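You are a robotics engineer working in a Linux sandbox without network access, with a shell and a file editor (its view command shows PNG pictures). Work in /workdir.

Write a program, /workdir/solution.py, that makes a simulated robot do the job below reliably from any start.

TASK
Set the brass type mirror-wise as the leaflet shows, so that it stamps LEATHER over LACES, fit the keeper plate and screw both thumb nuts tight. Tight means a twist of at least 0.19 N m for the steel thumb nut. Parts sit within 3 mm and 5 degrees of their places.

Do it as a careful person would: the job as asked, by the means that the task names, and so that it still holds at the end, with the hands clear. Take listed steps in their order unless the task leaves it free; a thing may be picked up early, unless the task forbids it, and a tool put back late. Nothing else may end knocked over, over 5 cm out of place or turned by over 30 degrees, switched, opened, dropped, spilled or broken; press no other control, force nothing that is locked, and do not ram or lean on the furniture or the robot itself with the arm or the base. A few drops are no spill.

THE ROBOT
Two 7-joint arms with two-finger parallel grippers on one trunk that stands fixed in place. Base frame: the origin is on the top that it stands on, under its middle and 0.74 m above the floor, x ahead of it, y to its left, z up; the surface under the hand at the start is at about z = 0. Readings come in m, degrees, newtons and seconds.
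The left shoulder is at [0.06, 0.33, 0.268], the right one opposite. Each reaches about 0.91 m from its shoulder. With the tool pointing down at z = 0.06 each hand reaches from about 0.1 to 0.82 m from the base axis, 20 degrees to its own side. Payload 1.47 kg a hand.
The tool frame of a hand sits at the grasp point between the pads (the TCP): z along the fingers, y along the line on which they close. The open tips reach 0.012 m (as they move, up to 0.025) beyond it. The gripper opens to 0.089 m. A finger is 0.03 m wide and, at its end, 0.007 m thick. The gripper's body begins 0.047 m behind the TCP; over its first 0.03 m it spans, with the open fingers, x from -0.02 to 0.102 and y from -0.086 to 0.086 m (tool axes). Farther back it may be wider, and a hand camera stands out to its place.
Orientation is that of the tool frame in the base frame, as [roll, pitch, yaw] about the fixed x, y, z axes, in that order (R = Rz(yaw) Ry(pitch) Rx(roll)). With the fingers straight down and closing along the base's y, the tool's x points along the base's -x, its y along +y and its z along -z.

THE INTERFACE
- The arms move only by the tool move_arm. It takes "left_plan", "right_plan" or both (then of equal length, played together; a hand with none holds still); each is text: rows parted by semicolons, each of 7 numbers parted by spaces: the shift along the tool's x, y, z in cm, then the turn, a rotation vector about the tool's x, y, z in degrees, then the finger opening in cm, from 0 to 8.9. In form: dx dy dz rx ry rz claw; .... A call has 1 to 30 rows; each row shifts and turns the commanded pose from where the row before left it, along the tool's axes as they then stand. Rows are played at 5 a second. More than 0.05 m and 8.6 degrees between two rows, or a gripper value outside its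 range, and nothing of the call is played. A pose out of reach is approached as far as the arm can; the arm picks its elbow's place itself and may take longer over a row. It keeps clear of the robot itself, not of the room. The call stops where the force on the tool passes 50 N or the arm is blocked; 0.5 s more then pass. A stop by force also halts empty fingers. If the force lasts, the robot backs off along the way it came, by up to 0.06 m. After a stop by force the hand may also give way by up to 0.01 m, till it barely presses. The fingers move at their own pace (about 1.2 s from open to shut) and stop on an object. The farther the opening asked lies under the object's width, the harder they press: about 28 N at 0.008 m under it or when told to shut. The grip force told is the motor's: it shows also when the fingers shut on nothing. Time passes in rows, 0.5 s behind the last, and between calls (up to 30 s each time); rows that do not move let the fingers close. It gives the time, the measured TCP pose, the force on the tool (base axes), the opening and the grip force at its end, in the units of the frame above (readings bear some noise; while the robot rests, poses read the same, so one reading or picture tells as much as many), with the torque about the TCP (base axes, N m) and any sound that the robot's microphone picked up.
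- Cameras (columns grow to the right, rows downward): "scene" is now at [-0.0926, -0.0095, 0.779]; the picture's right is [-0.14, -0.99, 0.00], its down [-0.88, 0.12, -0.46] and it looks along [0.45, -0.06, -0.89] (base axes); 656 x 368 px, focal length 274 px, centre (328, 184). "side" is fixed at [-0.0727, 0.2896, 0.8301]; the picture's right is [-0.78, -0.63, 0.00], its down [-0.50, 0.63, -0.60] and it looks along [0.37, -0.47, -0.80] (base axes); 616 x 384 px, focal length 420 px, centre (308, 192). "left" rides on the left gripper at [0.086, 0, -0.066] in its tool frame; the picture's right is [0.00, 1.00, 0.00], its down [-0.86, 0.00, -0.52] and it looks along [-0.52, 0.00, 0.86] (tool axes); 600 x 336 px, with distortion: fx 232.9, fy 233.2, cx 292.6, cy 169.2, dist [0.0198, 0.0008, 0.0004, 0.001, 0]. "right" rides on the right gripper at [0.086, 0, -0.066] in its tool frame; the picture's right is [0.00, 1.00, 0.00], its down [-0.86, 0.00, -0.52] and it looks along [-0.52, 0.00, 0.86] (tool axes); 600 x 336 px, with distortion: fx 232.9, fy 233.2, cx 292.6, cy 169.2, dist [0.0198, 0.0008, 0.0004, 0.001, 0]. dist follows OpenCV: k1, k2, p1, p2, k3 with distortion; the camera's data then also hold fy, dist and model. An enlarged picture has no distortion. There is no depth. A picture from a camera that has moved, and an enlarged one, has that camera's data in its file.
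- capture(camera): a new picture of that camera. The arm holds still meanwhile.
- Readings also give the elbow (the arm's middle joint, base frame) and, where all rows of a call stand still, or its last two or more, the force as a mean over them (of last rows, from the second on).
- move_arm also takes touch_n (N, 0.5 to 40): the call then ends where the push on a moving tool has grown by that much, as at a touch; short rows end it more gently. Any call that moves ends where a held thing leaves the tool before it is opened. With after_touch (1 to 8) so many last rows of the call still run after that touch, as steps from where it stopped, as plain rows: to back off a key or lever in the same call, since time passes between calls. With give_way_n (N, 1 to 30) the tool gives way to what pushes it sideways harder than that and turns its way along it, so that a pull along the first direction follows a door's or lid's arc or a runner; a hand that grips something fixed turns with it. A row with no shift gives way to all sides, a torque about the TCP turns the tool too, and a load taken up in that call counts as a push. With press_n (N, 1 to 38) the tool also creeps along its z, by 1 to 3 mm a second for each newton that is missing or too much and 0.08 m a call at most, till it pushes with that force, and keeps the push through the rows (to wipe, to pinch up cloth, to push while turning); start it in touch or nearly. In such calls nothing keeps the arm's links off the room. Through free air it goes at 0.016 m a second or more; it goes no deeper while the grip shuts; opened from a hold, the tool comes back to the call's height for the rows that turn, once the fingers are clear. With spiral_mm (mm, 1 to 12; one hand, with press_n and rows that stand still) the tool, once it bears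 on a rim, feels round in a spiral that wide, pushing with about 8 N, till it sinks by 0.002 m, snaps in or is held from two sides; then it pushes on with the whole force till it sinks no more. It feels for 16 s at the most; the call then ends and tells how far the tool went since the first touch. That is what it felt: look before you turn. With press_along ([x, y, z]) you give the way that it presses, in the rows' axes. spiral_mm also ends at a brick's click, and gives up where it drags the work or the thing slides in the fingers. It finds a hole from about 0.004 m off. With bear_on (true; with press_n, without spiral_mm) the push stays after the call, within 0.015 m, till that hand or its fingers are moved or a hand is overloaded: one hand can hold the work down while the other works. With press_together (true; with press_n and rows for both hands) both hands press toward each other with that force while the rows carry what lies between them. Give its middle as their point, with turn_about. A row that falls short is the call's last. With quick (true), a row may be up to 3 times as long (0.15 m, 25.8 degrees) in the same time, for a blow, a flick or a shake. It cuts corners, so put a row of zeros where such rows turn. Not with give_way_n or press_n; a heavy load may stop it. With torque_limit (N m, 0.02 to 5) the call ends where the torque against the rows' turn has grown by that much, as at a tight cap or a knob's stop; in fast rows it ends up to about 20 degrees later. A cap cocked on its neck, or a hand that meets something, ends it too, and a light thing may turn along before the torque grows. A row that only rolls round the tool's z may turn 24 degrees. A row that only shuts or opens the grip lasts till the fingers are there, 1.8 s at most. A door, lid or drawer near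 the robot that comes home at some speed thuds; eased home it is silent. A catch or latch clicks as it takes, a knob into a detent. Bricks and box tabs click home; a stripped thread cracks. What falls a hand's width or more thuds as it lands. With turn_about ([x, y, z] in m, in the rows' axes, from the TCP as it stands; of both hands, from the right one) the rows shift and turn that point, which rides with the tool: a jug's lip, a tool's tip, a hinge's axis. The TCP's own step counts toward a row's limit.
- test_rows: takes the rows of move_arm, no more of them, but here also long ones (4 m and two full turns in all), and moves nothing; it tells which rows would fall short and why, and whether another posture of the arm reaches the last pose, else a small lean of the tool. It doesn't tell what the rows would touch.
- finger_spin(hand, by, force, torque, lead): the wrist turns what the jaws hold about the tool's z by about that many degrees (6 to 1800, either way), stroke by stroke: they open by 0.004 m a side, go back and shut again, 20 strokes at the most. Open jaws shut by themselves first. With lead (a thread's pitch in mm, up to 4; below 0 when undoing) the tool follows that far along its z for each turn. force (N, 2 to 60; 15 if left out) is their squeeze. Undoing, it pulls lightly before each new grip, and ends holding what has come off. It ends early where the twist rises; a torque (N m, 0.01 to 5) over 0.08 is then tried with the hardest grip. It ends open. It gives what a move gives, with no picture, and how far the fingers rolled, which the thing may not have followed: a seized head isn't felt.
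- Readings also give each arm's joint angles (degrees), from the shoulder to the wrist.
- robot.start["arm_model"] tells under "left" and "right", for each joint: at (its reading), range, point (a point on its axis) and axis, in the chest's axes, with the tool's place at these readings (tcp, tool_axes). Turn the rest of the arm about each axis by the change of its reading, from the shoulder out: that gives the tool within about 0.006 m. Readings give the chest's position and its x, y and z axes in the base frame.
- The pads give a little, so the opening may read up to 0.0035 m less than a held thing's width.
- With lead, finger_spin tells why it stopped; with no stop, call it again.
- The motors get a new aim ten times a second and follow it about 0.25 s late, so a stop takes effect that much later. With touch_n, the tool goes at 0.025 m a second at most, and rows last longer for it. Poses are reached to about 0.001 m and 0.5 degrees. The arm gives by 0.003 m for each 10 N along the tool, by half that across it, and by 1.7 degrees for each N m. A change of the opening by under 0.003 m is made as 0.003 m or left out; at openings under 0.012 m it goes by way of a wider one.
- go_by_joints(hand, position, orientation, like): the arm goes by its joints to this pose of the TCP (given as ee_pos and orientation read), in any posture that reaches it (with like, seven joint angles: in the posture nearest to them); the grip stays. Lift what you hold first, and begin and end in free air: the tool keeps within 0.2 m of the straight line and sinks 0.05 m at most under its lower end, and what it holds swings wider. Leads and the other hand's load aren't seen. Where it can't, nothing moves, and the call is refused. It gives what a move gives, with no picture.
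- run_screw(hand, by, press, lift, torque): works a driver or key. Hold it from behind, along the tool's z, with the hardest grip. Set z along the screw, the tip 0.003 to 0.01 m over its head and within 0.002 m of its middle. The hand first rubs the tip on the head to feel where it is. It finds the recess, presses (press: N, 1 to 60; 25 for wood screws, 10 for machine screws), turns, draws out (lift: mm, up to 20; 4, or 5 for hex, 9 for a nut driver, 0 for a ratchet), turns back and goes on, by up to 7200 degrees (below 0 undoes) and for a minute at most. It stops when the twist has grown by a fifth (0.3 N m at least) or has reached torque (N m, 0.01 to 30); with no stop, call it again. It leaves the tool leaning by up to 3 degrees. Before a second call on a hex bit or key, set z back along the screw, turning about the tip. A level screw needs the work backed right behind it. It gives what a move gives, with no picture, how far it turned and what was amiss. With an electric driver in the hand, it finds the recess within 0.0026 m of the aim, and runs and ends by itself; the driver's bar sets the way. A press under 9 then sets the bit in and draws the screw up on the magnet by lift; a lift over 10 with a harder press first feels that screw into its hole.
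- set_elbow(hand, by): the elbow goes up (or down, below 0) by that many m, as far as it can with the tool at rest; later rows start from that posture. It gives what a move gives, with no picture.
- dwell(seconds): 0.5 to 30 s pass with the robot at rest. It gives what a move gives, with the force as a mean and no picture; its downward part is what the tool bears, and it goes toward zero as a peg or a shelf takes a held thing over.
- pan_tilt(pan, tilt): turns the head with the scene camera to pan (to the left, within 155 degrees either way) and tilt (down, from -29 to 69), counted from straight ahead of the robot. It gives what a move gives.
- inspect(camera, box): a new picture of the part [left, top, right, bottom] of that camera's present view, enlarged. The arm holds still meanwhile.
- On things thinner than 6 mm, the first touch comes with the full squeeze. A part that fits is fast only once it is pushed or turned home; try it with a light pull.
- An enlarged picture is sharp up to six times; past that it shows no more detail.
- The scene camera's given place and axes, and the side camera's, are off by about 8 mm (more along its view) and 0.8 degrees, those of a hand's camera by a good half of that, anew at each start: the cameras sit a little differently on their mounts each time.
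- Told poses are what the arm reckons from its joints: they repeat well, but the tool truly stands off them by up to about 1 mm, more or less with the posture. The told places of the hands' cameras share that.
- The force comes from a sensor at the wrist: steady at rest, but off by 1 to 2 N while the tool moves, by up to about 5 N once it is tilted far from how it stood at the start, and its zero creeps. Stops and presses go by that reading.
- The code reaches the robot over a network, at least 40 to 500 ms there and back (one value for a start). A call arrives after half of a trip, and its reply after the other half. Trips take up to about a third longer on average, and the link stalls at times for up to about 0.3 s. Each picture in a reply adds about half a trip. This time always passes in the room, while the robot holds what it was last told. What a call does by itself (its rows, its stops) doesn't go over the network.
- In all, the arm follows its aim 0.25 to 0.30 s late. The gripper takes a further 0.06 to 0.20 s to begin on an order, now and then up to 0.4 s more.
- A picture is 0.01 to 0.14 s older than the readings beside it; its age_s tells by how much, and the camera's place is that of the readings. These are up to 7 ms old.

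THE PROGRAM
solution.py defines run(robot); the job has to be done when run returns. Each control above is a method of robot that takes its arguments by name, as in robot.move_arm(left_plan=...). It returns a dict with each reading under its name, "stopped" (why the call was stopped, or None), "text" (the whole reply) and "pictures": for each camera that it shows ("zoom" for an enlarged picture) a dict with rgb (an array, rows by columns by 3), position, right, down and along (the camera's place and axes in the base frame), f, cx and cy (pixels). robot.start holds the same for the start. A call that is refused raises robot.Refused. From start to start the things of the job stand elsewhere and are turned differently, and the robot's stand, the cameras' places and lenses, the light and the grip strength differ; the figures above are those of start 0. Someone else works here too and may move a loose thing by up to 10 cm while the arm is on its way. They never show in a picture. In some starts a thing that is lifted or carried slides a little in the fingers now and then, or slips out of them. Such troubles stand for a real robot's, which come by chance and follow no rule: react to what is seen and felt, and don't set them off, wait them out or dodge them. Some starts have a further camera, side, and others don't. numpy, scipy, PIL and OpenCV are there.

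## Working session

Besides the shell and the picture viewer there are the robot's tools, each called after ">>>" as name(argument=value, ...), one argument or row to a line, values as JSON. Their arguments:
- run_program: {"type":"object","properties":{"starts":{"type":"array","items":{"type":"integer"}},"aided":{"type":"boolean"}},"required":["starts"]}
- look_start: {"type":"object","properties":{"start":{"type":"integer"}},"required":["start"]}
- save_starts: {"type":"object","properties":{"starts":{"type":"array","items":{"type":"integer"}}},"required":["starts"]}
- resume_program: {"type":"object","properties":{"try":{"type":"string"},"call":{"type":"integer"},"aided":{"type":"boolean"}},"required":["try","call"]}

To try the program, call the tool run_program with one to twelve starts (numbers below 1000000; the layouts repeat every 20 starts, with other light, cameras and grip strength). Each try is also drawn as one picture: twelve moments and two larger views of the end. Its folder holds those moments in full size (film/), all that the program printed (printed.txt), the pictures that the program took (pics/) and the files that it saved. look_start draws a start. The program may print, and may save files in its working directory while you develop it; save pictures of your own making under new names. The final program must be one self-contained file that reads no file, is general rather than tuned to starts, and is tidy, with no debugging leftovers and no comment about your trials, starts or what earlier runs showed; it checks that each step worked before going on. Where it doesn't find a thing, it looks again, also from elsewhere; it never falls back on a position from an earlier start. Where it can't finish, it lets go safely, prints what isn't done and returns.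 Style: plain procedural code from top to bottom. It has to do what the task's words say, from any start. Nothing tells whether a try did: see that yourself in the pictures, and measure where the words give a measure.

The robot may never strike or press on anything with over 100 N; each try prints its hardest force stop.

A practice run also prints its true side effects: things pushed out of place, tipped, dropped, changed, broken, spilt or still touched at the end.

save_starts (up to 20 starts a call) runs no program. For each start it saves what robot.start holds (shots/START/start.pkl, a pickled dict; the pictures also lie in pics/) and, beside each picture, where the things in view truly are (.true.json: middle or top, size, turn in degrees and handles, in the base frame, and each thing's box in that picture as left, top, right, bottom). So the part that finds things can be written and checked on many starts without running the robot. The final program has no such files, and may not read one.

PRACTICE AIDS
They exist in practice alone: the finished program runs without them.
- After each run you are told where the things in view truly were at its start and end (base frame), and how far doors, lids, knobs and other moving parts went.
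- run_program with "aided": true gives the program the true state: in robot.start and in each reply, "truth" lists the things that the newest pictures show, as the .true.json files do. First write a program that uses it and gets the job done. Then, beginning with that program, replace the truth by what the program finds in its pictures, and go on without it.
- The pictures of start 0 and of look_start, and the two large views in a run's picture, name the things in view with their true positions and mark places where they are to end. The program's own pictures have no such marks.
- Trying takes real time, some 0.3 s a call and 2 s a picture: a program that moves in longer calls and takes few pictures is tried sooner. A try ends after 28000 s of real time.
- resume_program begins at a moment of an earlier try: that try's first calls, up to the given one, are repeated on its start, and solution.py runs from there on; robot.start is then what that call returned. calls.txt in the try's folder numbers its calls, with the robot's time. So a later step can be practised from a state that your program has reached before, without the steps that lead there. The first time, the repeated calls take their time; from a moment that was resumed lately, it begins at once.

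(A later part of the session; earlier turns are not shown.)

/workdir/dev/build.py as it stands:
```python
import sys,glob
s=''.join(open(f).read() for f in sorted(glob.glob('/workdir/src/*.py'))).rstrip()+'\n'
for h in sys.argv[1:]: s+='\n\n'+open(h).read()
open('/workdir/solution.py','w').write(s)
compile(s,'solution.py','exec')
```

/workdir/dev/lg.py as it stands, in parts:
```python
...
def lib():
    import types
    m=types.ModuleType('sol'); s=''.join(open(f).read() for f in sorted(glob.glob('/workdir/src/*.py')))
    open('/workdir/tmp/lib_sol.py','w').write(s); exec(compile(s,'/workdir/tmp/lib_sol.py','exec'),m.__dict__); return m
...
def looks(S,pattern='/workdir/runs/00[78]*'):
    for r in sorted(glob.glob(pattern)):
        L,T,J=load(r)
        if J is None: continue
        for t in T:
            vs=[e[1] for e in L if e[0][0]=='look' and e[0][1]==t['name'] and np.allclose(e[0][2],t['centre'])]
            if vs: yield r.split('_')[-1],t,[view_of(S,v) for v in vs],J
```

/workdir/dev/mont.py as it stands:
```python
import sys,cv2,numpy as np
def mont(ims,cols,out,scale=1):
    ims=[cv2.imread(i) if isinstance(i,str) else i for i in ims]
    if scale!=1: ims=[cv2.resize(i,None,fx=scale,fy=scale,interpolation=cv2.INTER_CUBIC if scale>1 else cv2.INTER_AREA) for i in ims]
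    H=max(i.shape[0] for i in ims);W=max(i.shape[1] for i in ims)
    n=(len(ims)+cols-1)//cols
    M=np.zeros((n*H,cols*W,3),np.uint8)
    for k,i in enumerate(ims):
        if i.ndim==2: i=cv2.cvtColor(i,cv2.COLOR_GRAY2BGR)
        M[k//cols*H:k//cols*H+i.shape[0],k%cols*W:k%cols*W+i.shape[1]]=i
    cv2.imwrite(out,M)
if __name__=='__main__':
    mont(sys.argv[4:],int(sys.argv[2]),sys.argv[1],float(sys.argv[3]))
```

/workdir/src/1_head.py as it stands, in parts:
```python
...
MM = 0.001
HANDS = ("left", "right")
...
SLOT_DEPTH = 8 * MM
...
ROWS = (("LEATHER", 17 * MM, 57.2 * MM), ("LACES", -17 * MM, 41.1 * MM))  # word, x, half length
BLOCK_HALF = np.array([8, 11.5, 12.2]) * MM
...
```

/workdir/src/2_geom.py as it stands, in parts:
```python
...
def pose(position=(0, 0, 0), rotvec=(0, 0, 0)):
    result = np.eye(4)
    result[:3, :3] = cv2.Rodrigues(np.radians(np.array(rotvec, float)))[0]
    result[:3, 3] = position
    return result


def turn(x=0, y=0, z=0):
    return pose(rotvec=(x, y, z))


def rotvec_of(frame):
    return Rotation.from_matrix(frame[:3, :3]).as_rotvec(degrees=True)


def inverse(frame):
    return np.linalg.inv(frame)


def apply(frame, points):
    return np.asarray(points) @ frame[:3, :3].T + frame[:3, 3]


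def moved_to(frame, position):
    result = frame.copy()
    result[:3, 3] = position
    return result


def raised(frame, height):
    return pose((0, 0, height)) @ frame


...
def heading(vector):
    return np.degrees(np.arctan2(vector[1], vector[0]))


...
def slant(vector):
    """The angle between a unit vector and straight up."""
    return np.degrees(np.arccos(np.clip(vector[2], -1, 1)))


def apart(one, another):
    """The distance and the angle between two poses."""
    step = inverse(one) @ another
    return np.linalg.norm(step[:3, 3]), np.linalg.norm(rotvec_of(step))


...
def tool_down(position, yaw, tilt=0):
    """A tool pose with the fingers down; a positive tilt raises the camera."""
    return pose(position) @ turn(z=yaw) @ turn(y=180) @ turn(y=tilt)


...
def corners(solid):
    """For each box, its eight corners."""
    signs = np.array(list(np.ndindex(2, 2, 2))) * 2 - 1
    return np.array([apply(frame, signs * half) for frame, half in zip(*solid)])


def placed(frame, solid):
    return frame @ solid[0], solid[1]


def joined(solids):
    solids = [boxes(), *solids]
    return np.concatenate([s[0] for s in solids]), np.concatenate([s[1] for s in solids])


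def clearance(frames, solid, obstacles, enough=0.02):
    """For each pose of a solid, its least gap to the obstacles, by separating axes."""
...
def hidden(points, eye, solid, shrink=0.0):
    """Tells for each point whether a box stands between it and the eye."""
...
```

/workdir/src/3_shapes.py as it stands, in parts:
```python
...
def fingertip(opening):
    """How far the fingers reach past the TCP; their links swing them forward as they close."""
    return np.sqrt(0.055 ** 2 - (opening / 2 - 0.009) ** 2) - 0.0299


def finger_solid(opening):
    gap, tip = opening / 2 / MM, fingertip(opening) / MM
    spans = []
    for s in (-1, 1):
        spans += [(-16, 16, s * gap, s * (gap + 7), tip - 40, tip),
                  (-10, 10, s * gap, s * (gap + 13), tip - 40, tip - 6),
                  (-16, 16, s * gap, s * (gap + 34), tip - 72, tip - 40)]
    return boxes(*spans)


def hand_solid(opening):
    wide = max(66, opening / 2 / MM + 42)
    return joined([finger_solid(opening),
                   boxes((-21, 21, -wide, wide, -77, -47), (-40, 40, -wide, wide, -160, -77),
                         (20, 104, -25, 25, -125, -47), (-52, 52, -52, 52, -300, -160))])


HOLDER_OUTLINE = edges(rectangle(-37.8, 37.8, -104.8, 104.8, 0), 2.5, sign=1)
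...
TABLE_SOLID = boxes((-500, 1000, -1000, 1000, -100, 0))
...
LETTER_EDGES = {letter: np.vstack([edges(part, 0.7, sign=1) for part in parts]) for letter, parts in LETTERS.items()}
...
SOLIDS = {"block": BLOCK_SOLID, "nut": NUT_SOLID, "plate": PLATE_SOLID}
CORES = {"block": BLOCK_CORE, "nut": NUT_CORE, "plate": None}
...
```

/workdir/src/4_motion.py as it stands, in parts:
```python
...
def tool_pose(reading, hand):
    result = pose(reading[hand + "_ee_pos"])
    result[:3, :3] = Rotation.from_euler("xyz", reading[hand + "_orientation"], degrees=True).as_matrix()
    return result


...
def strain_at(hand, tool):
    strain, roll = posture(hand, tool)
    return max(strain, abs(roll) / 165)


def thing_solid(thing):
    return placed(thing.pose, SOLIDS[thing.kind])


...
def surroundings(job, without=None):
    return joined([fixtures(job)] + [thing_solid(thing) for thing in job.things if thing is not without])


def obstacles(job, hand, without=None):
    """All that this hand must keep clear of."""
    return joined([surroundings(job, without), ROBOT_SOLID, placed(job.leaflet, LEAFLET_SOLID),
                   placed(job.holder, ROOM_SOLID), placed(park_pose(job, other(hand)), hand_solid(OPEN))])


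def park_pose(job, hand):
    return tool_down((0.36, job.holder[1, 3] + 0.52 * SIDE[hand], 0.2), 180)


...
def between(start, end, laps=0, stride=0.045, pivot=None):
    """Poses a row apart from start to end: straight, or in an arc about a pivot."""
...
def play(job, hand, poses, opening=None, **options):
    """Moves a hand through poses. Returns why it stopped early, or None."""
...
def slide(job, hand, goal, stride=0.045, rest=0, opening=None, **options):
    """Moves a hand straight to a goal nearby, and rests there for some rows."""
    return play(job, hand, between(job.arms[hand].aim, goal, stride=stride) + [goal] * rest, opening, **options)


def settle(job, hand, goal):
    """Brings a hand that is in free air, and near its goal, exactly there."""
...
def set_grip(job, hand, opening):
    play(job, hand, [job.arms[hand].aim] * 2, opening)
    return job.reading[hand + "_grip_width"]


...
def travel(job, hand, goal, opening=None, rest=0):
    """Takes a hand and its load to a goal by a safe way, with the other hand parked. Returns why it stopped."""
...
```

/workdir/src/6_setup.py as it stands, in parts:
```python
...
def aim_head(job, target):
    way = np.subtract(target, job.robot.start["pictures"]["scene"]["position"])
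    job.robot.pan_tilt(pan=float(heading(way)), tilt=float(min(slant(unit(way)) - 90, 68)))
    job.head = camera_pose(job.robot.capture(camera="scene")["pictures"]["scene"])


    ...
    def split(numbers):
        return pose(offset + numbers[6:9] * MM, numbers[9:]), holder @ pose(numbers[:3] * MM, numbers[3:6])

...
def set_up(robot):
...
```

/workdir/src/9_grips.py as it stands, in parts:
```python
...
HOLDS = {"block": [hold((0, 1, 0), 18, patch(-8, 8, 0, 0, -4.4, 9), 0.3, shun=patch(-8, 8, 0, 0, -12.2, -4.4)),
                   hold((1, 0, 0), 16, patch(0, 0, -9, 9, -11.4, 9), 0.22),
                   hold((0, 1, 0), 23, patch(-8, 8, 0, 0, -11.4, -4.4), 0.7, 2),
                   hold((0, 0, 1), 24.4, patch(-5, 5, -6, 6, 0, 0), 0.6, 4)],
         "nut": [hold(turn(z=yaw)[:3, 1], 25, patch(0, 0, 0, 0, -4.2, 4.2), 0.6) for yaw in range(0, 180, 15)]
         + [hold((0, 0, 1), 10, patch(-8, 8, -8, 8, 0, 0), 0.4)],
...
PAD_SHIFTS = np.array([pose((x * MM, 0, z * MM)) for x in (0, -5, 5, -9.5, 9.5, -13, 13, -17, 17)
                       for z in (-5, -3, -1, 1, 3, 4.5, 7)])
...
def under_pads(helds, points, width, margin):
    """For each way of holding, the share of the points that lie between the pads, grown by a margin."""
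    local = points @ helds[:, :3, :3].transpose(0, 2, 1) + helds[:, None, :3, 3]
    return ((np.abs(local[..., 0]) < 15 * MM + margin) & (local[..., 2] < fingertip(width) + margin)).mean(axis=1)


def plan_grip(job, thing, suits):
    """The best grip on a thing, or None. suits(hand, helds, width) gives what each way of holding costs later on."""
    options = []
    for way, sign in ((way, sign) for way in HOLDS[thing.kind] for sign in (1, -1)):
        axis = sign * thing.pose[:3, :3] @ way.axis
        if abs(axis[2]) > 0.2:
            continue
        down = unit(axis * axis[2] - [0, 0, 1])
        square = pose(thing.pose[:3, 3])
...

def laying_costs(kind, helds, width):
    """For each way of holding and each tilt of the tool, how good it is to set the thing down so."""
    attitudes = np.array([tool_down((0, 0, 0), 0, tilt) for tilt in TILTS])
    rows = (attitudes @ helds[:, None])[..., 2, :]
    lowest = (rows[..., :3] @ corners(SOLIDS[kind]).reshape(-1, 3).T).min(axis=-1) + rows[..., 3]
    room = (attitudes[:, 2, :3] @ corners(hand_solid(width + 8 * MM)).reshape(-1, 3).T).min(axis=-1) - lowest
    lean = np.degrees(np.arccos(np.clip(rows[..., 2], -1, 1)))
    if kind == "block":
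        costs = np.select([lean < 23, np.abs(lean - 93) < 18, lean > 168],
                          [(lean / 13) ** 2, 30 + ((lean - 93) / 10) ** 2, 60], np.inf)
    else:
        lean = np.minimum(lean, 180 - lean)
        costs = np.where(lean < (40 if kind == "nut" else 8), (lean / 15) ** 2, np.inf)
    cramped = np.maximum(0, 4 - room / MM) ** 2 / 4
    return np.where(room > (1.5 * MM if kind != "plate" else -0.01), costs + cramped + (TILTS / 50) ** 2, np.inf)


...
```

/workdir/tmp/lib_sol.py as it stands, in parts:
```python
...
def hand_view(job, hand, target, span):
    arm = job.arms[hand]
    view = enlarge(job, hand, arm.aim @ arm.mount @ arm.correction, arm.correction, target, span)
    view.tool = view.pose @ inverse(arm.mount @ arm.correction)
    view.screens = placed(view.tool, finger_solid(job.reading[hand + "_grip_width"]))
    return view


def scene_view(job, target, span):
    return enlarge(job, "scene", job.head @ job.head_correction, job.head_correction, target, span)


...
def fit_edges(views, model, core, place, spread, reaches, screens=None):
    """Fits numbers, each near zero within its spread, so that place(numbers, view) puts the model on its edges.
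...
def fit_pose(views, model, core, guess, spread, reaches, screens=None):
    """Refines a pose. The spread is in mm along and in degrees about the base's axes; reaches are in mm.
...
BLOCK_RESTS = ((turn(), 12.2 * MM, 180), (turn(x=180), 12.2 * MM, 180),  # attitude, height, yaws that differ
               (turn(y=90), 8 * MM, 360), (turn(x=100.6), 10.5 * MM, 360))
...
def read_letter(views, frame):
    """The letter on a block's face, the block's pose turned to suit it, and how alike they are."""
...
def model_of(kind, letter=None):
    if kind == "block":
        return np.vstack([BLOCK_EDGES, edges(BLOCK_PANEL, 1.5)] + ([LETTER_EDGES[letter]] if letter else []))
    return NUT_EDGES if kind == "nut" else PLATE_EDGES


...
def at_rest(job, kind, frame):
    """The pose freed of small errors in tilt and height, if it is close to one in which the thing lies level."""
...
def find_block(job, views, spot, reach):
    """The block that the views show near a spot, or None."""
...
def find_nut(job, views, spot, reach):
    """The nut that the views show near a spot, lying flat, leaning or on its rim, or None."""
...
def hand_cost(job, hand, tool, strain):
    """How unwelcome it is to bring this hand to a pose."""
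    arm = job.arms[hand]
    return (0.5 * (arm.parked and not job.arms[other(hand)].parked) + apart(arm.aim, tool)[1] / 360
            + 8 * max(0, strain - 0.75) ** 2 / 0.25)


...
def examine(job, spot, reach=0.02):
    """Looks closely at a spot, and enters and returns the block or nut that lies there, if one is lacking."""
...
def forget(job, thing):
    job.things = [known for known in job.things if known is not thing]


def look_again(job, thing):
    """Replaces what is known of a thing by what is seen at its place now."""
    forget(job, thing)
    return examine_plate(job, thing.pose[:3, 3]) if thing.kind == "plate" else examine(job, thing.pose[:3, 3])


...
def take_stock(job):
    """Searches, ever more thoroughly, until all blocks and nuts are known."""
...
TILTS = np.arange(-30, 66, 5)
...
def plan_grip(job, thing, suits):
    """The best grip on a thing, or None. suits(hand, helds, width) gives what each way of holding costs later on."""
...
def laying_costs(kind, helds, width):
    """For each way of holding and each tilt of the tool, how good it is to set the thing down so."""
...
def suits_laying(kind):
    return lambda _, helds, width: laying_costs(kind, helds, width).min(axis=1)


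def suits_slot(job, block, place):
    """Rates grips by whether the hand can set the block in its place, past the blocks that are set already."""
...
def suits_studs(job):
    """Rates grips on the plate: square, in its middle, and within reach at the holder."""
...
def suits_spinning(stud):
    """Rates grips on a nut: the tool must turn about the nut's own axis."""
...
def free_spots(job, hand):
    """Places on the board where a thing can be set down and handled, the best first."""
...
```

```bash
cd /workdir && cat > src/a_handle.py <<'E'
# ---------------------------------------------------------------- picking up and putting down

def lift(job, hand, height=0.04):
    return slide(job, hand, raised(job.arms[hand].aim, height), stride=0.012)


def release(job, hand, spare=8 * MM):
    """Opens the fingers a little and draws them straight up."""
    arm = job.arms[hand]
    set_grip(job, hand, arm.grip.width + spare)
    arm.load = None
    lift(job, hand)


def holding(job, hand):
    return -5 * MM < job.reading[hand + "_grip_width"] - job.arms[hand].grip.width < 2 * MM


def pick(job, thing, grip):
    """Takes hold of a thing and lifts it. Where that fails, the hand is left empty and the thing is looked for."""
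    hand, arm = grip.hand, job.arms[grip.hand]
    hover = raised(grip.tool, 0.04)
    if travel(job, hand, hover, grip.opening, rest=2):
        lift(job, hand)
        return False
    view = hand_view(job, hand, thing.pose[:3, 3], 0.3 if thing.kind == "plate" else 0.09)
    frame, support = fit_pose([view], model_of(thing.kind, thing.letter), CORES[thing.kind], thing.pose,
                              (2, 2, 0.1, 0.2, 0.2, 0.01 if thing.kind == "nut" else 2), (3, 2, 1.2, 0.8),
                              surroundings(job, thing))
    if support > 0.55 and apart(frame, thing.pose)[0] < 3 * MM:
        tool = frame @ inverse(grip.held)
        if not (settle(job, hand, raised(tool, 0.032)) or slide(job, hand, tool, stride=4 * MM, touch_n=6)):
            arm.grip = grip
            set_grip(job, hand, grip.width - 8 * MM)
            if holding(job, hand):
                forget(job, thing)
                arm.load = thing
                lift(job, hand)
                return still_held(job, hand)
            set_grip(job, hand, grip.opening)
        lift(job, hand)
    look_again(job, thing)
    return False


def still_held(job, hand):
    """Tells whether the load is still between the fingers; if not, it counts as lost."""
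    if not holding(job, hand):
        job.arms[hand].load = None
    return job.arms[hand].load is not None


def look_in_hand(job, hand):
    """Measures how the load sits between the fingers. Returns the view, and whether the load was made out."""
    arm = job.arms[hand]
    thing, held = arm.load, arm.grip.held
    model, core = model_of(thing.kind, thing.letter), CORES[thing.kind]
    view = hand_view(job, hand, apply(arm.aim, held[:3, 3]), 0.3 if thing.kind == "plate" else 0.075)

    def fit(guess, spread, reaches):
        def place(numbers, _=None):
            return view.tool @ moved_to(pose(rotvec=numbers[3:]) @ guess, guess[:3, 3] + numbers[:3] * MM)

        numbers, support = fit_edges([view], model, core, place, np.array(spread), np.array(reaches) * MM)
        return support, inverse(view.tool) @ place(numbers)

    support, seen = fit(held, (1.5, 0.7, 0.15, 0.3, 1, 0.7), (2, 1.2, 0.8, 0.5))
    if support < 0.7:
        guesses = [moved_to(turn(y=swing) @ held, held[:3, 3] + np.array([x, 0, z]) * MM)
                   for swing in (0, -10, 10, -22, 22) for x in (0, -3, 3, -6, 6) for z in (0, 3, 6)]
        rough = sorted((fit(guess, (3, 0.7, 3, 0.3, 8, 0.7), (2.5, 1.5)) for guess in guesses), key=lambda f: -f[0])
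        slid = max((fit(guess, (2, 0.7, 2, 0.3, 4, 0.7), (1.2, 0.8, 0.5)) for _, guess in rough[:4]), key=lambda f: f[0])
        support, seen = slid if slid[0] > support + 0.1 else (support, seen)
    if support > 0.45:
        arm.grip.held = seen
    return support > 0.45


def laying_pose(job, hand, spot, yaw):
    """The tool's pose that sets the load down on a spot, as nearly upright as the grip allows."""
    grip, kind = job.arms[hand].grip, job.arms[hand].load.kind
    costs = laying_costs(kind, grip.held[None], grip.width)[0]
    attitude = tool_down((0, 0, 0), yaw, TILTS[costs.argmin()] if np.isfinite(costs.min()) else 0)
    load = placed(attitude @ grip.held, SOLIDS[kind])
    lowest = corners(joined([load, placed(attitude, finger_solid(grip.width))]))[..., 2].min()
    return moved_to(attitude, spot - [*(attitude @ grip.held)[:2, 3], lowest])


def put_down(job, hand):
    """Sets the load down on a free part of the board and looks how it lies."""
    arm = job.arms[hand]
    thing, avoid, tried = arm.load, obstacles(job, hand), []
    for spot in free_spots(job, hand):
        if any(np.linalg.norm(spot - place) < 0.04 for place in tried) or len(tried) > 5:
            continue
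        solid = joined([hand_solid(arm.grip.width + 8 * MM), placed(arm.grip.held, SOLIDS[thing.kind])])
        options = []
        for yaw in range(0, 360, 15):
            tool = laying_pose(job, hand, spot, yaw)
            strain = max(strain_at(hand, raised(tool, height)) for height in (0, 0.08))
            if strain < 1 and clearance([raised(tool, 4 * MM)], solid, avoid)[0] > 3.5 * MM:
                options.append((hand_cost(job, hand, tool, strain), yaw))
        if not options:
            continue
        tried.append(spot)
        yaw = min(options)[1]
        stopped = travel(job, hand, raised(laying_pose(job, hand, spot, yaw), 0.03), rest=1)
        if still_held(job, hand) and not stopped:
            look_in_hand(job, hand)
            tool = laying_pose(job, hand, spot, yaw)
            slide(job, hand, raised(tool, 0.025))
            way = between(arm.aim, raised(tool, 4 * MM), stride=3 * MM)
            play(job, hand, way + between(way[-1], raised(tool, -4 * MM), stride=0.8 * MM), touch_n=4)
            if arm.aim[2, 3] < tool[2, 3] + 9 * MM:
                release(job, hand)
                return examine(job, spot)
            lift(job, hand)
        if not still_held(job, hand):
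            return None
    raise RuntimeError(f"there is no room to put the {thing.kind} down")


def rearrange(job, thing):
    """Moves a thing to a free spot, righting it as far as it can; if it is hemmed in, moves a neighbour."""
    neighbours = sorted((known for known in job.things if not known.done and known.kind != "plate"),
                        key=lambda known: apart(known.pose, thing.pose)[0])
    for mover in [thing] + [known for known in neighbours[:4] if 0 < apart(known.pose, thing.pose)[0] < 0.07]:
        grip = plan_grip(job, mover, suits_laying(mover.kind))
        if grip is not None:
            if pick(job, mover, grip):
                put_down(job, grip.hand)
            return
    raise RuntimeError(f"no hand can get hold of a {thing.kind}")


E
cat > src/b_type.py <<'E'
# ---------------------------------------------------------------- setting the type

def type_places(job):
    """The places of the letters in the order of setting. As the type is mirrored, a word runs from right to left."""
    places = []
    for word, x, half_length in ROWS:
        for k, letter in enumerate(word):
            local = pose((x, -half_length + (2 * k + 1) * BLOCK_HALF[0], BLOCK_HALF[2] - SLOT_DEPTH), (0, 0, -90))
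            places.append(Record(letter=letter, local=local, pose=job.holder @ local, last=k == len(word) - 1,
                                 name=f"letter {k + 1} of {word}"))
    return places


def sight_holder(job, hand, target, span):
    """The holder's pose as this hand's camera shows it from where it is now."""
    arm = job.arms[hand]
    view = hand_view(job, hand, target, span)
    screens = [thing_solid(thing) for thing in job.things]
    if arm.load is not None:
        screens.append(placed(view.tool @ arm.grip.held, SOLIDS[arm.load.kind]))
    frame, support = fit_pose([view], HOLDER_OUTLINE, None, arm.holder, (1, 0.15, 0.01, 0.01, 0.01, 0.3),
                              (2, 1.2, 0.8), joined(screens))
    return frame if support > 0.5 else None


def insert(job, hand, place):
    """Lowers the held block into its place and slides it up to its neighbour. Tells whether it went home."""
    arm = job.arms[hand]

    def tool_at(holder, gap, height):
        return holder @ pose((0, gap, height)) @ place.local @ inverse(arm.grip.held)

    hover = 0.03
    for sidestep in (0, 0, 0.6 * MM, -0.6 * MM):
        stopped = travel(job, hand, tool_at(arm.holder, 3 * MM, hover), rest=2)
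        if not still_held(job, hand) or stopped or not look_in_hand(job, hand):
            return False
        holder = sight_holder(job, hand, place.pose[:3, 3], 0.17)
        if holder is None or not np.isfinite(suits_slot(job, None, place)(hand, arm.grip.held[None], arm.grip.width)):
            return False
        holder = holder @ pose((sidestep, 0, 0))
        gap = 0.9 * MM if place.last else 3 * MM
        stopped = (settle(job, hand, tool_at(holder, 3 * MM, hover - 2 * MM))
                   or slide(job, hand, tool_at(holder, 3 * MM, SLOT_DEPTH + 2 * MM), stride=3 * MM, touch_n=5)
                   or settle(job, hand, tool_at(holder, gap, SLOT_DEPTH + 2 * MM)))
        if not stopped:
            slide(job, hand, tool_at(holder, gap, -2.5 * MM), stride=MM, touch_n=8)
            floor = tool_pose(job.reading, hand)[2, 3] - tool_at(holder, gap, 0)[2, 3]
            if floor < 2.5 * MM and still_held(job, hand):
                slide(job, hand, tool_at(holder, gap, floor + 0.5 * MM))
                if not place.last:
                    slide(job, hand, tool_at(holder, -1.2 * MM, floor + 0.5 * MM), stride=0.6 * MM, touch_n=4)
                return True
        lift(job, hand, 0.02)
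        if not still_held(job, hand):
            return False
    return False


def sits_in(job, block, place):
    """Tells whether a block has the right letter and stands in its place."""
    distance, angle = apart(block.pose, place.pose)
    return block.letter == place.letter and distance < 2.2 * MM and angle < 4


def check_block(job, hand, block, place):
    """Looks at a block that has just been set, and enters it as done if it stands as it should."""
    view = hand_view(job, hand, place.pose[:3, 3], 0.09)
    frame, support = fit_pose([view], LETTER_EDGES[place.letter], None, place.pose, (1.5, 1.5, 0.3, 1, 1, 2),
                              (2, 1.2, 0.8, 0.5))
    block.letter, block.pose, _ = read_letter([view], frame)
    if support > 0.7 and sits_in(job, block, place):
        job.things.append(block)
    else:
        block = examine(job, place.pose[:3, 3], 0.012)
    if block is not None and sits_in(job, block, place):
        block.done, block.pose = True, place.pose
    return block is not None and block.done


def next_block(job, letter):
    """The loose block that has this letter or, if none shows it, one whose face is hidden."""
    for _ in range(3):
        take_stock(job)
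        loose = [thing for thing in job.things if thing.kind == "block" and not thing.done]
        fitting = [block for block in loose if block.letter in (letter, None)]
        if fitting:
            return min(fitting, key=lambda block: (block.letter is None, round(slant(block.pose[:3, 2]) / 60),
                                                   apart(block.pose, job.holder)[0]))
        for block in loose:
            forget(job, block)
    raise RuntimeError(f"no block with the letter {letter} is to be found")


def set_letter(job, place):
    for _ in range(20):
        block = next_block(job, place.letter)
        grip = None
        if block.letter and slant(block.pose[:3, 2]) < 8:
            grip = plan_grip(job, block, suits_slot(job, block, place))
        if grip is None:
            rearrange(job, block)
        elif pick(job, block, grip):
            if insert(job, grip.hand, place):
                release(job, grip.hand, 4 * MM)
                if check_block(job, grip.hand, block, place):
                    return
            elif still_held(job, grip.hand):
                put_down(job, grip.hand)
    raise RuntimeError(f"{place.name} does not go into its place")


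E
cat > dev/t_plan.py <<'E'
import sys; sys.path.insert(0,'/workdir/dev')
from lg import *
import time
S=lib(); MM=1e-3
def world(n,flip):
    T={}
    for f in glob.glob('/workdir/shots/%d/pics/*.true.json'%n):
        for t in json.load(open(f))['things']: T[t['name'],tuple(t['centre'])]=t
    T=list(T.values()); h=[t for t in T if t['name']=='type holder'][0]
    H=S.pose(h['centre'],(0,0,h['yaw']+90))@S.pose((-.039,0,.001))
    job=S.Record(holder=H,leaflet=H@S.pose((0.2,0,-0.03)),things=[],arms={})
    for hand in S.HANDS: job.arms[hand]=S.Record(aim=S.park_pose(job,hand),parked=True)
    for t in T:
        k=t['name'].split()[-1]; tl=t.get('tilt',0); P=S.pose(t['centre'],(0,0,t['yaw']))
        if k=='holder': continue
        if k=='plate': P=P@S.turn(z=90)
        elif k=='nut' and 20<tl<160:
            l=S.apply(S.inverse(H),P[:3,3]); P=S.pose(t['centre'],(0,0,90*np.sign(l[1]) if abs(l[1])>.29 else 0))@S.turn(y=tl)
        elif k=='block' and tl==90: P=P@S.turn(z=90*flip)@S.turn(y=90)
        elif k=='block': P=P@S.turn(x=tl*flip)
        job.things.append(S.Record(kind=k,pose=P,letter=t['name'][7].upper(),done=False))
    for th in job.things: th.pose=S.at_rest(job,th.kind,th.pose)
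    return job
if __name__=='__main__':
  for n in eval(sys.argv[1]):
    job=world(n,int(sys.argv[2])); places=S.type_places(job); out=[]; t0=time.time()
    job.things.append(S.Record(kind='block',pose=places[1].pose,done=True,letter='?'))
    for th in job.things[:-1]:
        g=None
        if th.kind=='plate': g=S.plan_grip(job,th,S.suits_studs(job))
        elif S.slant(th.pose[:3,2])<8: g=S.plan_grip(job,th,S.suits_slot(job,th,places[2]) if th.kind=='block' else S.suits_spinning(job.holder[:3,3]))
        if g is not None: out.append('%s%.0f'%(g.hand[0],g.cost)); continue
        g=S.plan_grip(job,th,S.suits_laying(th.kind))
        if g is None: out.append('[NONE %s %d %s]'%(th.kind,S.slant(th.pose[:3,2]),th.pose[:2,3].round(2))); continue
        c=S.laying_costs(th.kind,g.held[None],g.width)[0]; b=S.TILTS[c.argmin()]
        out.append('[%s%d %s w%.0f a%.0f b%d r%.0f c%.0f]'%(th.kind[0],S.slant(th.pose[:3,2]),g.hand[0],g.width*1000,np.degrees(np.arcsin(g.tool[2,0])),b,S.slant((S.tool_down((0,0,0),0,b)@g.held)[:3,2]),g.cost))
    print(n,'%.0fs'%(time.time()-t0),' '.join(out))
E
export OMP_NUM_THREADS=1 OPENBLAS_NUM_THREADS=1; (python3 dev/t_plan.py "range(0,20,2)" 1 > tmp/o1.txt 2>&1 &  python3 dev/t_plan.py "range(1,20,2)" 1 > tmp/o2.txt 2>&1; wait); cat tmp/o1.txt tmp/o2.txt
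```

```text
0 2s [b100 l w16 a60 b-25 r16 c6] r1 l1 r1 r3 r7 l1 r1 l1 l3 l1 l1 l0 r1 r2
2 2s [b90 l w23 a0 b0 r90 c34] l3 l2 r1 l1 r3 l3 r1 l1 l2 [b90 l w23 a10 b15 r95 c35] [b100 r w16 a0 b-5 r96 c31] l0 r1 l1
4 3s l1 l1 r1 l2 [b90 r w24 a0 b0 r90 c35] l1 l1 [b90 l w24 a0 b0 r90 c36] l3 l1 l1 [b100 r w16 a-20 b65 r16 c6] r0 r2 l1
6 5s [b100 l w16 a60 b-25 r16 c6] [NONE block 90 [0.47 0.1 ]] l1 r2 [NONE block 90 [0.49 0.08]] [b90 r w24 a-10 b0 r90 c36] l1 l1 l1 r1 l1 r3 r0 r2 l2
8 3s l1 [b0 l w18 a0 b0 r0 c2] l1 r1 l1 r1 [b0 l w18 a0 b0 r0 c0] r1 l1 r1 r1 l3 r0 r2 l1
10 3s l1 [b100 r w16 a-0 b-5 r96 c31] r1 r1 r1 [b90 l w18 a0 b-5 r95 c32] r1 r1 [b90 l w18 a0 b0 r90 c34] [b90 r w24 a20 b0 r90 c36] l1 r1 l0 r2 r2
12 3s l5 l1 [b90 l w23 a0 b-5 r95 c33] r1 [b100 r w16 a-30 b65 r6 c5] [b90 l w24 a-0 b0 r90 c35] r1 [b0 r w18 a0 b0 r0 c1] l1 l1 l1 [b100 r w16 a-0 b-5 r96 c31] r0 l2 r2
14 2s [b100 r w16 a60 b-25 r16 c6] r1 l1 r1 l1 l4 [b100 l w16 a0 b-5 r96 c31] [b90 l w18 a-10 b65 r15 c8] l1 [b90 l w18 a0 b-5 r95 c32] l1 l1 r0 r1 l1
16 7s [b90 r w24 a-10 b0 r90 c36] [NONE block 100 [0.52 0.06]] r1 r1 [NONE block 100 [0.52 0.08]] r2 r1 r1 r2 r1 r1 l1 l0 r1 l1
18 3s l1 l6 [b100 r w16 a-20 b60 r21 c7] r2 [NONE block 90 [0.48 0.15]] r1 [b100 r w16 a0 b-5 r96 c31] r1 r1 [b100 r w16 a50 b-30 r21 c7] r1 r1 l0 r1 l2
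1 2s l1 l1 l1 r3 [b179 r w16 a60 b-25 r95 c34] [b90 l w18 a20 b15 r95 c33] l3 r1 [b100 l w16 a0 b-5 r96 c31] l1 l1 [b0 l w18 a0 b0 r0 c1] r0 r1 [n56 l w25 a10 b60 r6 c3]
3 2s l2 [b100 r w16 a50 b-30 r21 c6] r1 r1 [b90 l w23 a0 b-5 r95 c35] r1 l1 l4 l1 [b0 l w18 a0 b0 r0 c2] r1 r1 r0 [n54 l w25 a-10 b35 r9 c2] l1
5 3s l4 l1 l1 r1 [b100 r w16 a-0 b-5 r96 c31] l1 r1 r2 [b0 l w16 a20 b20 r0 c2] l1 l1 r9 r0 l2 r2
7 4s [b100 r w16 a0 b-5 r96 c31] r1 l1 r1 [b100 r w16 a50 b-30 r21 c7] l1 [b90 l w18 a0 b0 r90 c34] r1 l1 r5 l1 [b90 l w23 a20 b25 r95 c36] r0 [n0 l w25 a-10 b-5 r5 c3] l1
9 3s r1 [b0 l w18 a0 b0 r0 c2] l1 [b90 l w23 a0 b5 r95 c33] l1 l1 r1 r1 l1 r1 r1 r1 r0 r1 r2
11 3s [b100 l w16 a50 b-30 r21 c6] r1 l1 r1 [b100 r w16 a-20 b65 r16 c6] l1 l1 [b0 l w16 a-10 b-10 r0 c1] [b0 l w16 a0 b0 r0 c1] l3 l1 [b0 l w16 a0 b0 r0 c0] r0 r1 l2
13 3s r1 [b90 r w24 a-0 b0 r90 c35] [b100 r w16 a-30 b65 r6 c5] r1 l1 l1 [b90 l w24 a20 b0 r90 c35] l1 l1 r1 [b100 r w16 a-30 b65 r6 c5] [b90 l w18 a20 b15 r95 c35] r0 r1 r2
15 2s r1 [b179 r w16 a-30 b55 r95 c35] r1 r1 [b100 l w16 a0 b-5 r96 c31] r1 l1 r1 r1 r1 r1 l1 l0 r1 l2
17 3s l1 l1 l1 r2 [b90 l w24 a-0 b0 r90 c35] l1 l1 r1 [b90 l w24 a20 b0 r90 c36] [b100 l w16 a0 b-5 r96 c31] [b90 r w18 a-10 b65 r15 c6] r1 r0 r2 l1
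19 2s [b90 l w18 a20 b15 r95 c34] r1 l1 r1 l3 [b90 l w18 a-10 b65 r15 c8] l1 r1 [b90 l w23 a-10 b-5 r95 c34] r1 r1 l1 r0 r1 l1
```

```bash
cd /workdir && cat > dev/hook_finger.py <<'E'
def run(robot):
    job=set_up(robot)
    h='left'; H=job.arms[h].holder
    # closed fingers beside the holder's far long edge, y=+70; closing axis along holder x
    for yaw,name in ((90,'thick'),(180,'wide')):
        out=[]
        for depth in (2,5,8,11,14):
            z=-depth*MM+fingertip(0.018)
            g=H@tool_down((0.038+0.03,0.065,z),yaw)
            if depth==2: travel(job,h,raised(g,0.03),0.018,rest=3)
            slide(job,h,g,stride=0.01,rest=1); settle(job,h,g)
            r=slide(job,h,H@tool_down((0.038+0.008,0.065,z),yaw),stride=0.0007,touch_n=3)
            p=apply(inverse(H),job.reading[h+'_ee_pos']); F=job.reading[h+'_contact_force']
            out.append((depth,round((p[0]-0.038)*1000-(job.reading[h+'_grip_width']*500 if yaw==90 else 0),1),np.round(F,1).tolist()))
            slide(job,h,g,stride=0.01)
        print(name,out); lift(job,h)
    print(r); print(job.reading['text'][:600])
    g=tool_down((0.3,0.05,0.1),180); travel(job,h,g,0.024,rest=2)
    job.arms[h].parked=True
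    for yaw in (-90,):
        a=tool_down((0,0,0),yaw,-55); c=np.array([0.3,-0.15,0.13])
        a=moved_to(a,c-apply(a,job.arms['right'].mount[:3,3])); 
        a=raised(a,0.0)
    aim_head(job,(0.3,0.05,0.1)); scene_view(job,np.array((0.3,0.05,0.13)),0.25)
E
python3 dev/build.py dev/hook_finger.py
```

```text
(no output)
```

>>> run_program(
  starts=[2],
  aided=true,
)

```text
start 2: the program ran to its end; ended at 200 s after 94 calls; force stops 0; side effects: none; picture: runs/009_start2/film.png
truly, at the start (base frame, m): type holder middle [0.339, -0.035, 0.029], turned -90.0 degrees; letter l block middle [0.471, -0.206, 0.008], turned 95.0 degrees; letter e block middle [0.46, 0.036, 0.012], turned -55.0 degrees; letter a block middle [0.298, -0.244, 0.026], turned -117.0 degrees; letter t block middle [0.294, 0.132, 0.026], turned -173.0 degrees; letter h block middle [0.335, -0.181, 0.026], turned -166.0 degrees; letter e block middle [0.46, 0.165, 0.012], turned -34.0 degrees; letter r block middle [0.463, -0.143, 0.012], turned -93.0 degrees; letter l block middle [0.289, 0.213, 0.026], turned 135.0 degrees; letter a block middle [0.34, -0.25, 0.026], turned -90.0 degrees; letter c block middle [0.457, -0.103, 0.012], turned 173.0 degrees; letter e block middle [0.244, -0.361, 0.008], turned 57.0 degrees; letter s block middle [0.481, -0.028, 0.011], turned 86.0 degrees; blue keeper plate middle [0.2, -0.035, 0.024], turned -90.0 degrees; steel thumb nut middle [0.238, 0.173, 0.019], turned 24.0 degrees; steel thumb nut middle [0.283, -0.201, 0.019], turned 13.0 degrees
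truly, at the end (base frame, m): type holder middle [0.339, -0.035, 0.029], turned -90.0 degrees; letter l block middle [0.471, -0.206, 0.008], turned 95.0 degrees; letter e block middle [0.46, 0.036, 0.012], turned -55.0 degrees; letter a block middle [0.298, -0.244, 0.026], turned -117.0 degrees; letter t block middle [0.294, 0.132, 0.026], turned -173.0 degrees; letter h block middle [0.335, -0.181, 0.026], turned -166.0 degrees; letter e block middle [0.46, 0.165, 0.012], turned -34.0 degrees; letter r block middle [0.463, -0.143, 0.012], turned -93.0 degrees; letter l block middle [0.289, 0.213, 0.026], turned 135.0 degrees; letter a block middle [0.34, -0.25, 0.026], turned -90.0 degrees; letter c block middle [0.457, -0.103, 0.012], turned 173.0 degrees; letter e block middle [0.244, -0.361, 0.008], turned 57.0 degrees; letter s block middle [0.481, -0.028, 0.011], turned 86.0 degrees; blue keeper plate middle [0.2, -0.035, 0.024], turned -90.0 degrees; steel thumb nut middle [0.238, 0.173, 0.019], turned 24.0 degrees; steel thumb nut middle [0.283, -0.201, 0.019], turned 13.0 degrees
thick [(2, np.float64(2.5), [0.8, 0.2, 1.4]), (5, np.float64(4.7), [1.8, 0.1, 0.0]), (8, np.float64(10.0), [2.1, -0.1, -0.6]), (11, np.float64(12.6), [1.0, 0.2, -0.1]), (14, np.float64(12.8), [1.1, 0.0, -0.2])]
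wide [(2, np.float64(13.6), [0.1, 0.0, -0.2]), (5, np.float64(13.6), [0.5, -0.1, -0.1]), (8, np.float64(13.6), [0.8, -0.1, -0.2]), (11, np.float64(13.6), [0.5, -0.1, -0.1]), (14, np.float64(13.5), [0.8, -0.2, -0.1])]
stopped in row 28 (left hand): the force on the tool changed by as much as was asked; the commanded pose now lies on the row's line, as far along as the tool got
t: 195.6
left_ee_pos: [0.3682, 0.0297, 0.0808]
left_orientation: [-179.9, 0.0, -0.4]
left_contact_force: [-0.2, -0.1, -0.3]
left_ft_torque: [0.02, -0.03, 0.0]
left_grip_width: 0.0179
left_finger_force: 0.1
left_joint angles: [36.2, 6.6, 8.1, 136.1, -1.7, 37.4, 45.1]
left_elbow: [0.1241, 0.2738, 0.553]
right_ee_pos: [0.36, -0.5545, 0.1998]
right_orientation: [179.9, -0.2, 0.0]
right_contact_force: [-0.1, -0.2, 0.1]
right_ft_torque: [0.03, -0.02, 0.01]
right_grip_width: 0.089
right_finger_force: 0.0
right_joint angles: [23.9, -30.1, -55.0, 137.5, -27.3, 63.5, -14.2]
right_elbow: [-0.0331, -0.418
```

```bash
cd /workdir && python3 dev/mont.py tmp/a.png 1 1 $(ls runs/009_start2/pics/*zoom*.png | tail -1)
```

```text
(no output)
```

View /workdir/tmp/a.png

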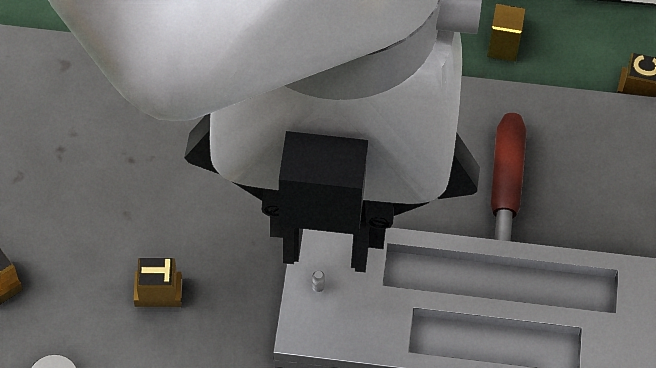

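```bash
cd /workdir && python3 - <<'E'
s=open('/workdir/src/3_shapes.py').read()
s=s.replace("""        spans += [(-16, 16, s * gap, s * (gap + 7), tip - 40, tip),
                  (-10, 10, s * gap, s * (gap + 13), tip - 40, tip - 6),""","""        spans += [(-15.5, 15.5, s * gap, s * (gap + 7), tip - 40, tip),
                  (-12, 12, s * gap, s * (gap + 13.5), tip - 40, tip - 6),""").replace("wide = max(66, opening / 2 / MM + 42)","wide = max(62, opening / 2 / MM + 42)")
open('/workdir/src/3_shapes.py','w').write(s)
s=open('/workdir/src/9_grips.py').read()
a=s.index("def plan_grip"); b=s.index("def laying_costs")
s=s[:a]+'''def square_frames(thing, way):
    """Tool frames that close along a hold's axis or nearly so, each with the thing's pose once the pads square it."""
    for axis in (sign * thing.pose[:3, :3] @ way.axis for sign in (1, -1)):
        rise = 90 - slant(axis)
        level_tool = tool_down(thing.pose[:3, 3], heading(axis) - 90)
        for roll in (0, -10, 10):
            if abs(roll - rise) < (11.5 if thing.kind == "block" else 5):
                square = level_tool @ turn(x=-roll)
                yield square, square @ turn(x=rise) @ inverse(level_tool) @ thing.pose, (abs(roll) + abs(roll - rise)) / 5


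def grip_options(job, thing, suits):
    for way in HOLDS[thing.kind]:
        for square, squared, askew in square_frames(thing, way):
            for tilt in TILTS:
                middle = square @ turn(y=tilt) @ pose((0, 0, -fingertip(way.width)))
                tools = middle @ PAD_SHIFTS
                helds = inverse(tools) @ squared
                share = under_pads(helds, way.face, way.width, -0.5 * MM)
                good = (share >= way.least) & (clearance(tools, finger_solid(way.width), TABLE_SOLID) > 1.2 * MM)
                if way.shun is not None:
                    good &= under_pads(helds, way.shun, way.width, 2 * MM) == 0
                costs = way.cost + askew + abs(tilt) / 60 + 4 * (1 - share) ** 2 + 20 * np.abs(PAD_SHIFTS[:, 0, 3])
                for hand in HANDS if good.any() else ():
                    strain = max(strain_at(hand, raised(middle, height)) for height in (0, 0.08))
                    if strain < 1:
                        later = suits(hand, helds[good], way.width) + hand_cost(job, hand, middle, strain)
                        yield from (Record(cost=cost, hand=hand, tool=tool, held=held, width=way.width) for
                                    cost, tool, held in zip(costs[good] + later, tools[good], helds[good]) if cost < np.inf)


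def plan_grip(job, thing, suits):
    """The best grip on a thing, or None. suits(hand, helds, width) gives what each way of holding costs later on."""
    avoid = {hand: obstacles(job, hand, thing) for hand in HANDS}
    best = None
    for grip in sorted(grip_options(job, thing, suits), key=lambda option: option.cost):
        if best is not None and grip.cost >= best.cost:
            break
        for spare, extra in ((9 * MM, 0), (5.5 * MM, 1.5)):
            solid = joined([hand_solid(grip.width + spare), finger_solid(grip.width)])
            gap = clearance([grip.tool, raised(grip.tool, 0.012)], solid, avoid[grip.hand], 4 * MM).min()
            cost = grip.cost + extra + (4 - gap / MM) ** 2 / 8
            if gap > MM and (best is None or cost < best.cost):
                best = Record(**{**vars(grip), "cost": cost, "opening": grip.width + spare})
    return best


'''+s[b:]
open('/workdir/src/9_grips.py','w').write(s)
s=open('/workdir/src/a_handle.py').read()
s=s.replace("tool = frame @ inverse(grip.held)","tool = frame @ inverse(thing.pose) @ grip.tool")
open('/workdir/src/a_handle.py','w').write(s)
E
cat > tmp/t5.py <<'E'
import sys; sys.path.insert(0,'/workdir/dev')
from t_plan import *
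job=world(0,1); job.things=[]
def show(th):
    g=S.plan_grip(job,th,S.suits_laying(th.kind))
    if g is None: return 'NONE'
    c=S.laying_costs(th.kind,g.held[None],g.width)[0]; b=S.TILTS[c.argmin()]
    assert S.apart(g.tool@g.held,th.pose)[1]<12
    return '[%s w%.0f a%.0f b%d r%.0f c%.0f x%.0f d%.0f mis%.0f]'%(g.hand[0],g.width*1000,np.degrees(np.arcsin(g.tool[2,0])),b,S.slant((S.tool_down((0,0,0),0,b)@g.held)[:3,2]),g.cost,g.held[0,3]*1000,(S.fingertip(g.width)-g.held[2,3])*1000,S.apart(g.tool@g.held,th.pose)[1])
for A,h,_ in S.BLOCK_RESTS[1:]:
    t0=time.time()
    print(' '.join(show(S.Record(kind='block',pose=job.holder@S.pose((0.03,0.2,h-0.016),(0,0,yaw))@A)) for yaw in range(0,360,60)),time.time()-t0)
E
python3 tmp/t5.py;  python3 dev/t_plan.py "(6,16,18)" 1;  python3 dev/t_plan.py "(6,16,18)" -1
```

```text
[l w16 a-30 b55 r95 c34 x-5 d-1 mis0] [l w16 a-30 b55 r95 c34 x-5 d-1 mis0] [l w16 a-30 b55 r95 c34 x-5 d-1 mis0] [l w16 a-30 b55 r95 c34 x-5 d-1 mis0] [l w16 a-30 b55 r95 c34 x-5 d-1 mis0] [l w16 a-30 b55 r95 c34 x-5 d-1 mis0] 7.298588752746582
[l w18 a-10 b65 r15 c5 x-13 d-1 mis0] [r w18 a-10 b65 r15 c6 x-13 d-1 mis0] [r w18 a-10 b65 r15 c6 x-13 d-1 mis0] [r w18 a60 b-25 r5 c4 x-10 d-3 mis0] [l w18 a60 b-25 r5 c6 x-10 d-3 mis0] [r w18 a60 b-25 r5 c5 x-9 d-3 mis0] 6.451797962188721
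[l w16 a-25 b65 r11 c5 x-5 d-1 mis0] [l w16 a-25 b65 r11 c5 x-5 d-1 mis0] [l w16 a-25 b65 r11 c5 x-5 d-1 mis0] [l w16 a-30 b65 r6 c5 x-5 d-3 mis0] [r w16 a-25 b65 r11 c5 x-5 d-1 mis0] [l w16 a-30 b65 r6 c5 x-5 d-3 mis0] 4.185348033905029
6 10s [b100 l w16 a60 b-30 r11 c6] [NONE block 90 [0.47 0.1 ]] l1 r2 [NONE block 90 [0.49 0.08]] [b90 r w24 a15 b0 r90 c36] l1 l1 l1 r1 l1 r3 r0 r2 l2
16 21s [b90 r w24 a15 b0 r90 c35] [NONE block 100 [0.52 0.06]] r1 r1 [NONE block 100 [0.52 0.08]] r2 r1 r1 r2 r1 r1 l1 l0 r1 l1
18 10s l1 l4 [b100 r w16 a-25 b60 r16 c6] r2 [NONE block 90 [0.48 0.15]] r1 [b100 r w16 a-0 b-5 r96 c31] r1 r1 [b100 r w16 a55 b-30 r16 c6] r1 r1 l0 r1 l2
6 9s [b100 l w16 a-5 b-10 r96 c31] [b90 r w18 a55 b-30 r5 c7] l1 r2 [NONE block 90 [0.49 0.08]] [b90 l w18 a-5 b65 r20 c12] l1 l1 l1 r1 l1 r3 r0 r2 l2
16 20s [b90 r w24 a15 b0 r90 c35] [NONE block 100 [0.52 0.06]] r1 r1 [NONE block 100 [0.52 0.08]] r2 r1 r1 r2 r1 r1 l1 l0 r1 l1
18 13s l1 l4 [b100 l w16 a-20 b65 r16 c10] r2 [NONE block 90 [0.48 0.15]] r1 [b100 l w16 a55 b-30 r16 c6] r1 r1 [b100 r w16 a55 b60 r96 c36] r1 r1 l0 r1 l2
```

```bash
cd /workdir && cat > dev/t_plan2.py <<'E'
import sys; sys.path.insert(0,'/workdir/dev')
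from t_plan import *
def real(run):
    f='/workdir/tmp/world_%s.pkl'%run
    if not os.path.exists(f):
        job=None
        for r,t,vs,J in looks(S,'/workdir/runs/00[78]_start'+run):
            job=job or S.Record(holder=J['holder'],leaflet=J['leaflet'],things=[],arms={})
            c=np.array(t['centre']); th=S.find_block(job,vs,c,0.02) or S.find_nut(job,vs,c,0.02)
            if th is None: print('miss',t)
            else: job.things.append(th)
        for hand in S.HANDS: job.arms[hand]=S.Record(aim=S.park_pose(job,hand),parked=True)
        pickle.dump(job,open(f,'wb'))
    return pickle.load(open(f,'rb'))
def show(job,th):
    g=S.plan_grip(job,th,S.suits_laying(th.kind))
    if g is None: return '[NONE %d %s %s]'%(S.slant(th.pose[:3,2]),S.apply(S.inverse(job.holder),th.pose[:3,3]).round(3),th.pose[:3,2].round(2))
    c=S.laying_costs(th.kind,g.held[None],g.width)[0]; b=S.TILTS[c.argmin()]
    return '[%d %s w%.0f a%.0f b%d r%.0f c%.0f]'%(S.slant(th.pose[:3,2]),g.hand[0],g.width*1000,np.degrees(np.arcsin(g.tool[2,0])),b,S.slant((S.tool_down((0,0,0),0,b)@g.held)[:3,2]),g.cost)
if __name__=='__main__':
  for run in sys.argv[1:]:
    job=real(run); print(run,len(job.things),(S.inverse(job.holder)@job.leaflet)[:3,3].round(3),S.rotvec_of(job.leaflet).round(1),' '.join(show(job,th) for th in job.things if S.slant(th.pose[:3,2])>8))
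E
export OMP_NUM_THREADS=1 OPENBLAS_NUM_THREADS=1; (python3 dev/t_plan2.py 56 58 2 > tmp/o1.txt 2>&1 &  python3 dev/t_plan2.py 21 43 47 55 > tmp/o2.txt 2>&1; wait); cat tmp/o1.txt tmp/o2.txt
```

```text
56 14 [ 0.238  0.007 -0.03 ] [-0.  -0.  -0.4] [89 l w18 a-0 b0 r90 c32] [100 l w24 a-0 b0 r90 c37] [100 l w24 a-0 b0 r90 c37]
58 13 [ 0.232  0.047 -0.03 ] [-0.  -0.  -0.8] [89 l w18 a55 b-30 r5 c5] [100 l w16 a10 b15 r96 c31] [100 r w16 a40 b45 r96 c34]
2 12 [ 0.215  0.026 -0.03 ] [-0. -0.  1.] [90 r w18 a-5 b65 r20 c10] [100 r w16 a-5 b-10 r96 c31]
21 13 [ 0.227  0.008 -0.03 ] [-0.  -0.   3.3] [180 r w16 a60 b-25 r95 c34] [89 r w18 a-0 b0 r90 c32] [100 l w16 a5 b10 r96 c31] [56 l w25 a-0 b50 r6 c2]
43 14 [ 0.222  0.037 -0.03 ] [-0.  -0.   3.6] [100 r w16 a10 b15 r96 c31] [89 l w18 a-0 b0 r90 c32] [54 l w25 a-10 b35 r9 c2]
47 13 [ 0.21  0.07 -0.03] [-0.  -0.   7.5] [100 r w16 a-25 b60 r16 c10] [100 r w16 a5 b10 r96 c30] [89 l w18 a-0 b0 r90 c32] [90 r w23 a-10 b-5 r95 c35]
miss {'name': 'letter t block', 'centre': [0.269, 0.087, 0.026], 'size': [0.016, 0.023, 0.024], 'yaw': 177.0, 'tilt': 0, 'foot_top_z': [0.014, 0.039]}
55 13 [ 0.208  0.034 -0.03 ] [-0.  -0.   1.4] [180 r w16 a60 b-25 r95 c34] [100 l w16 a-0 b-5 r96 c31]
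```

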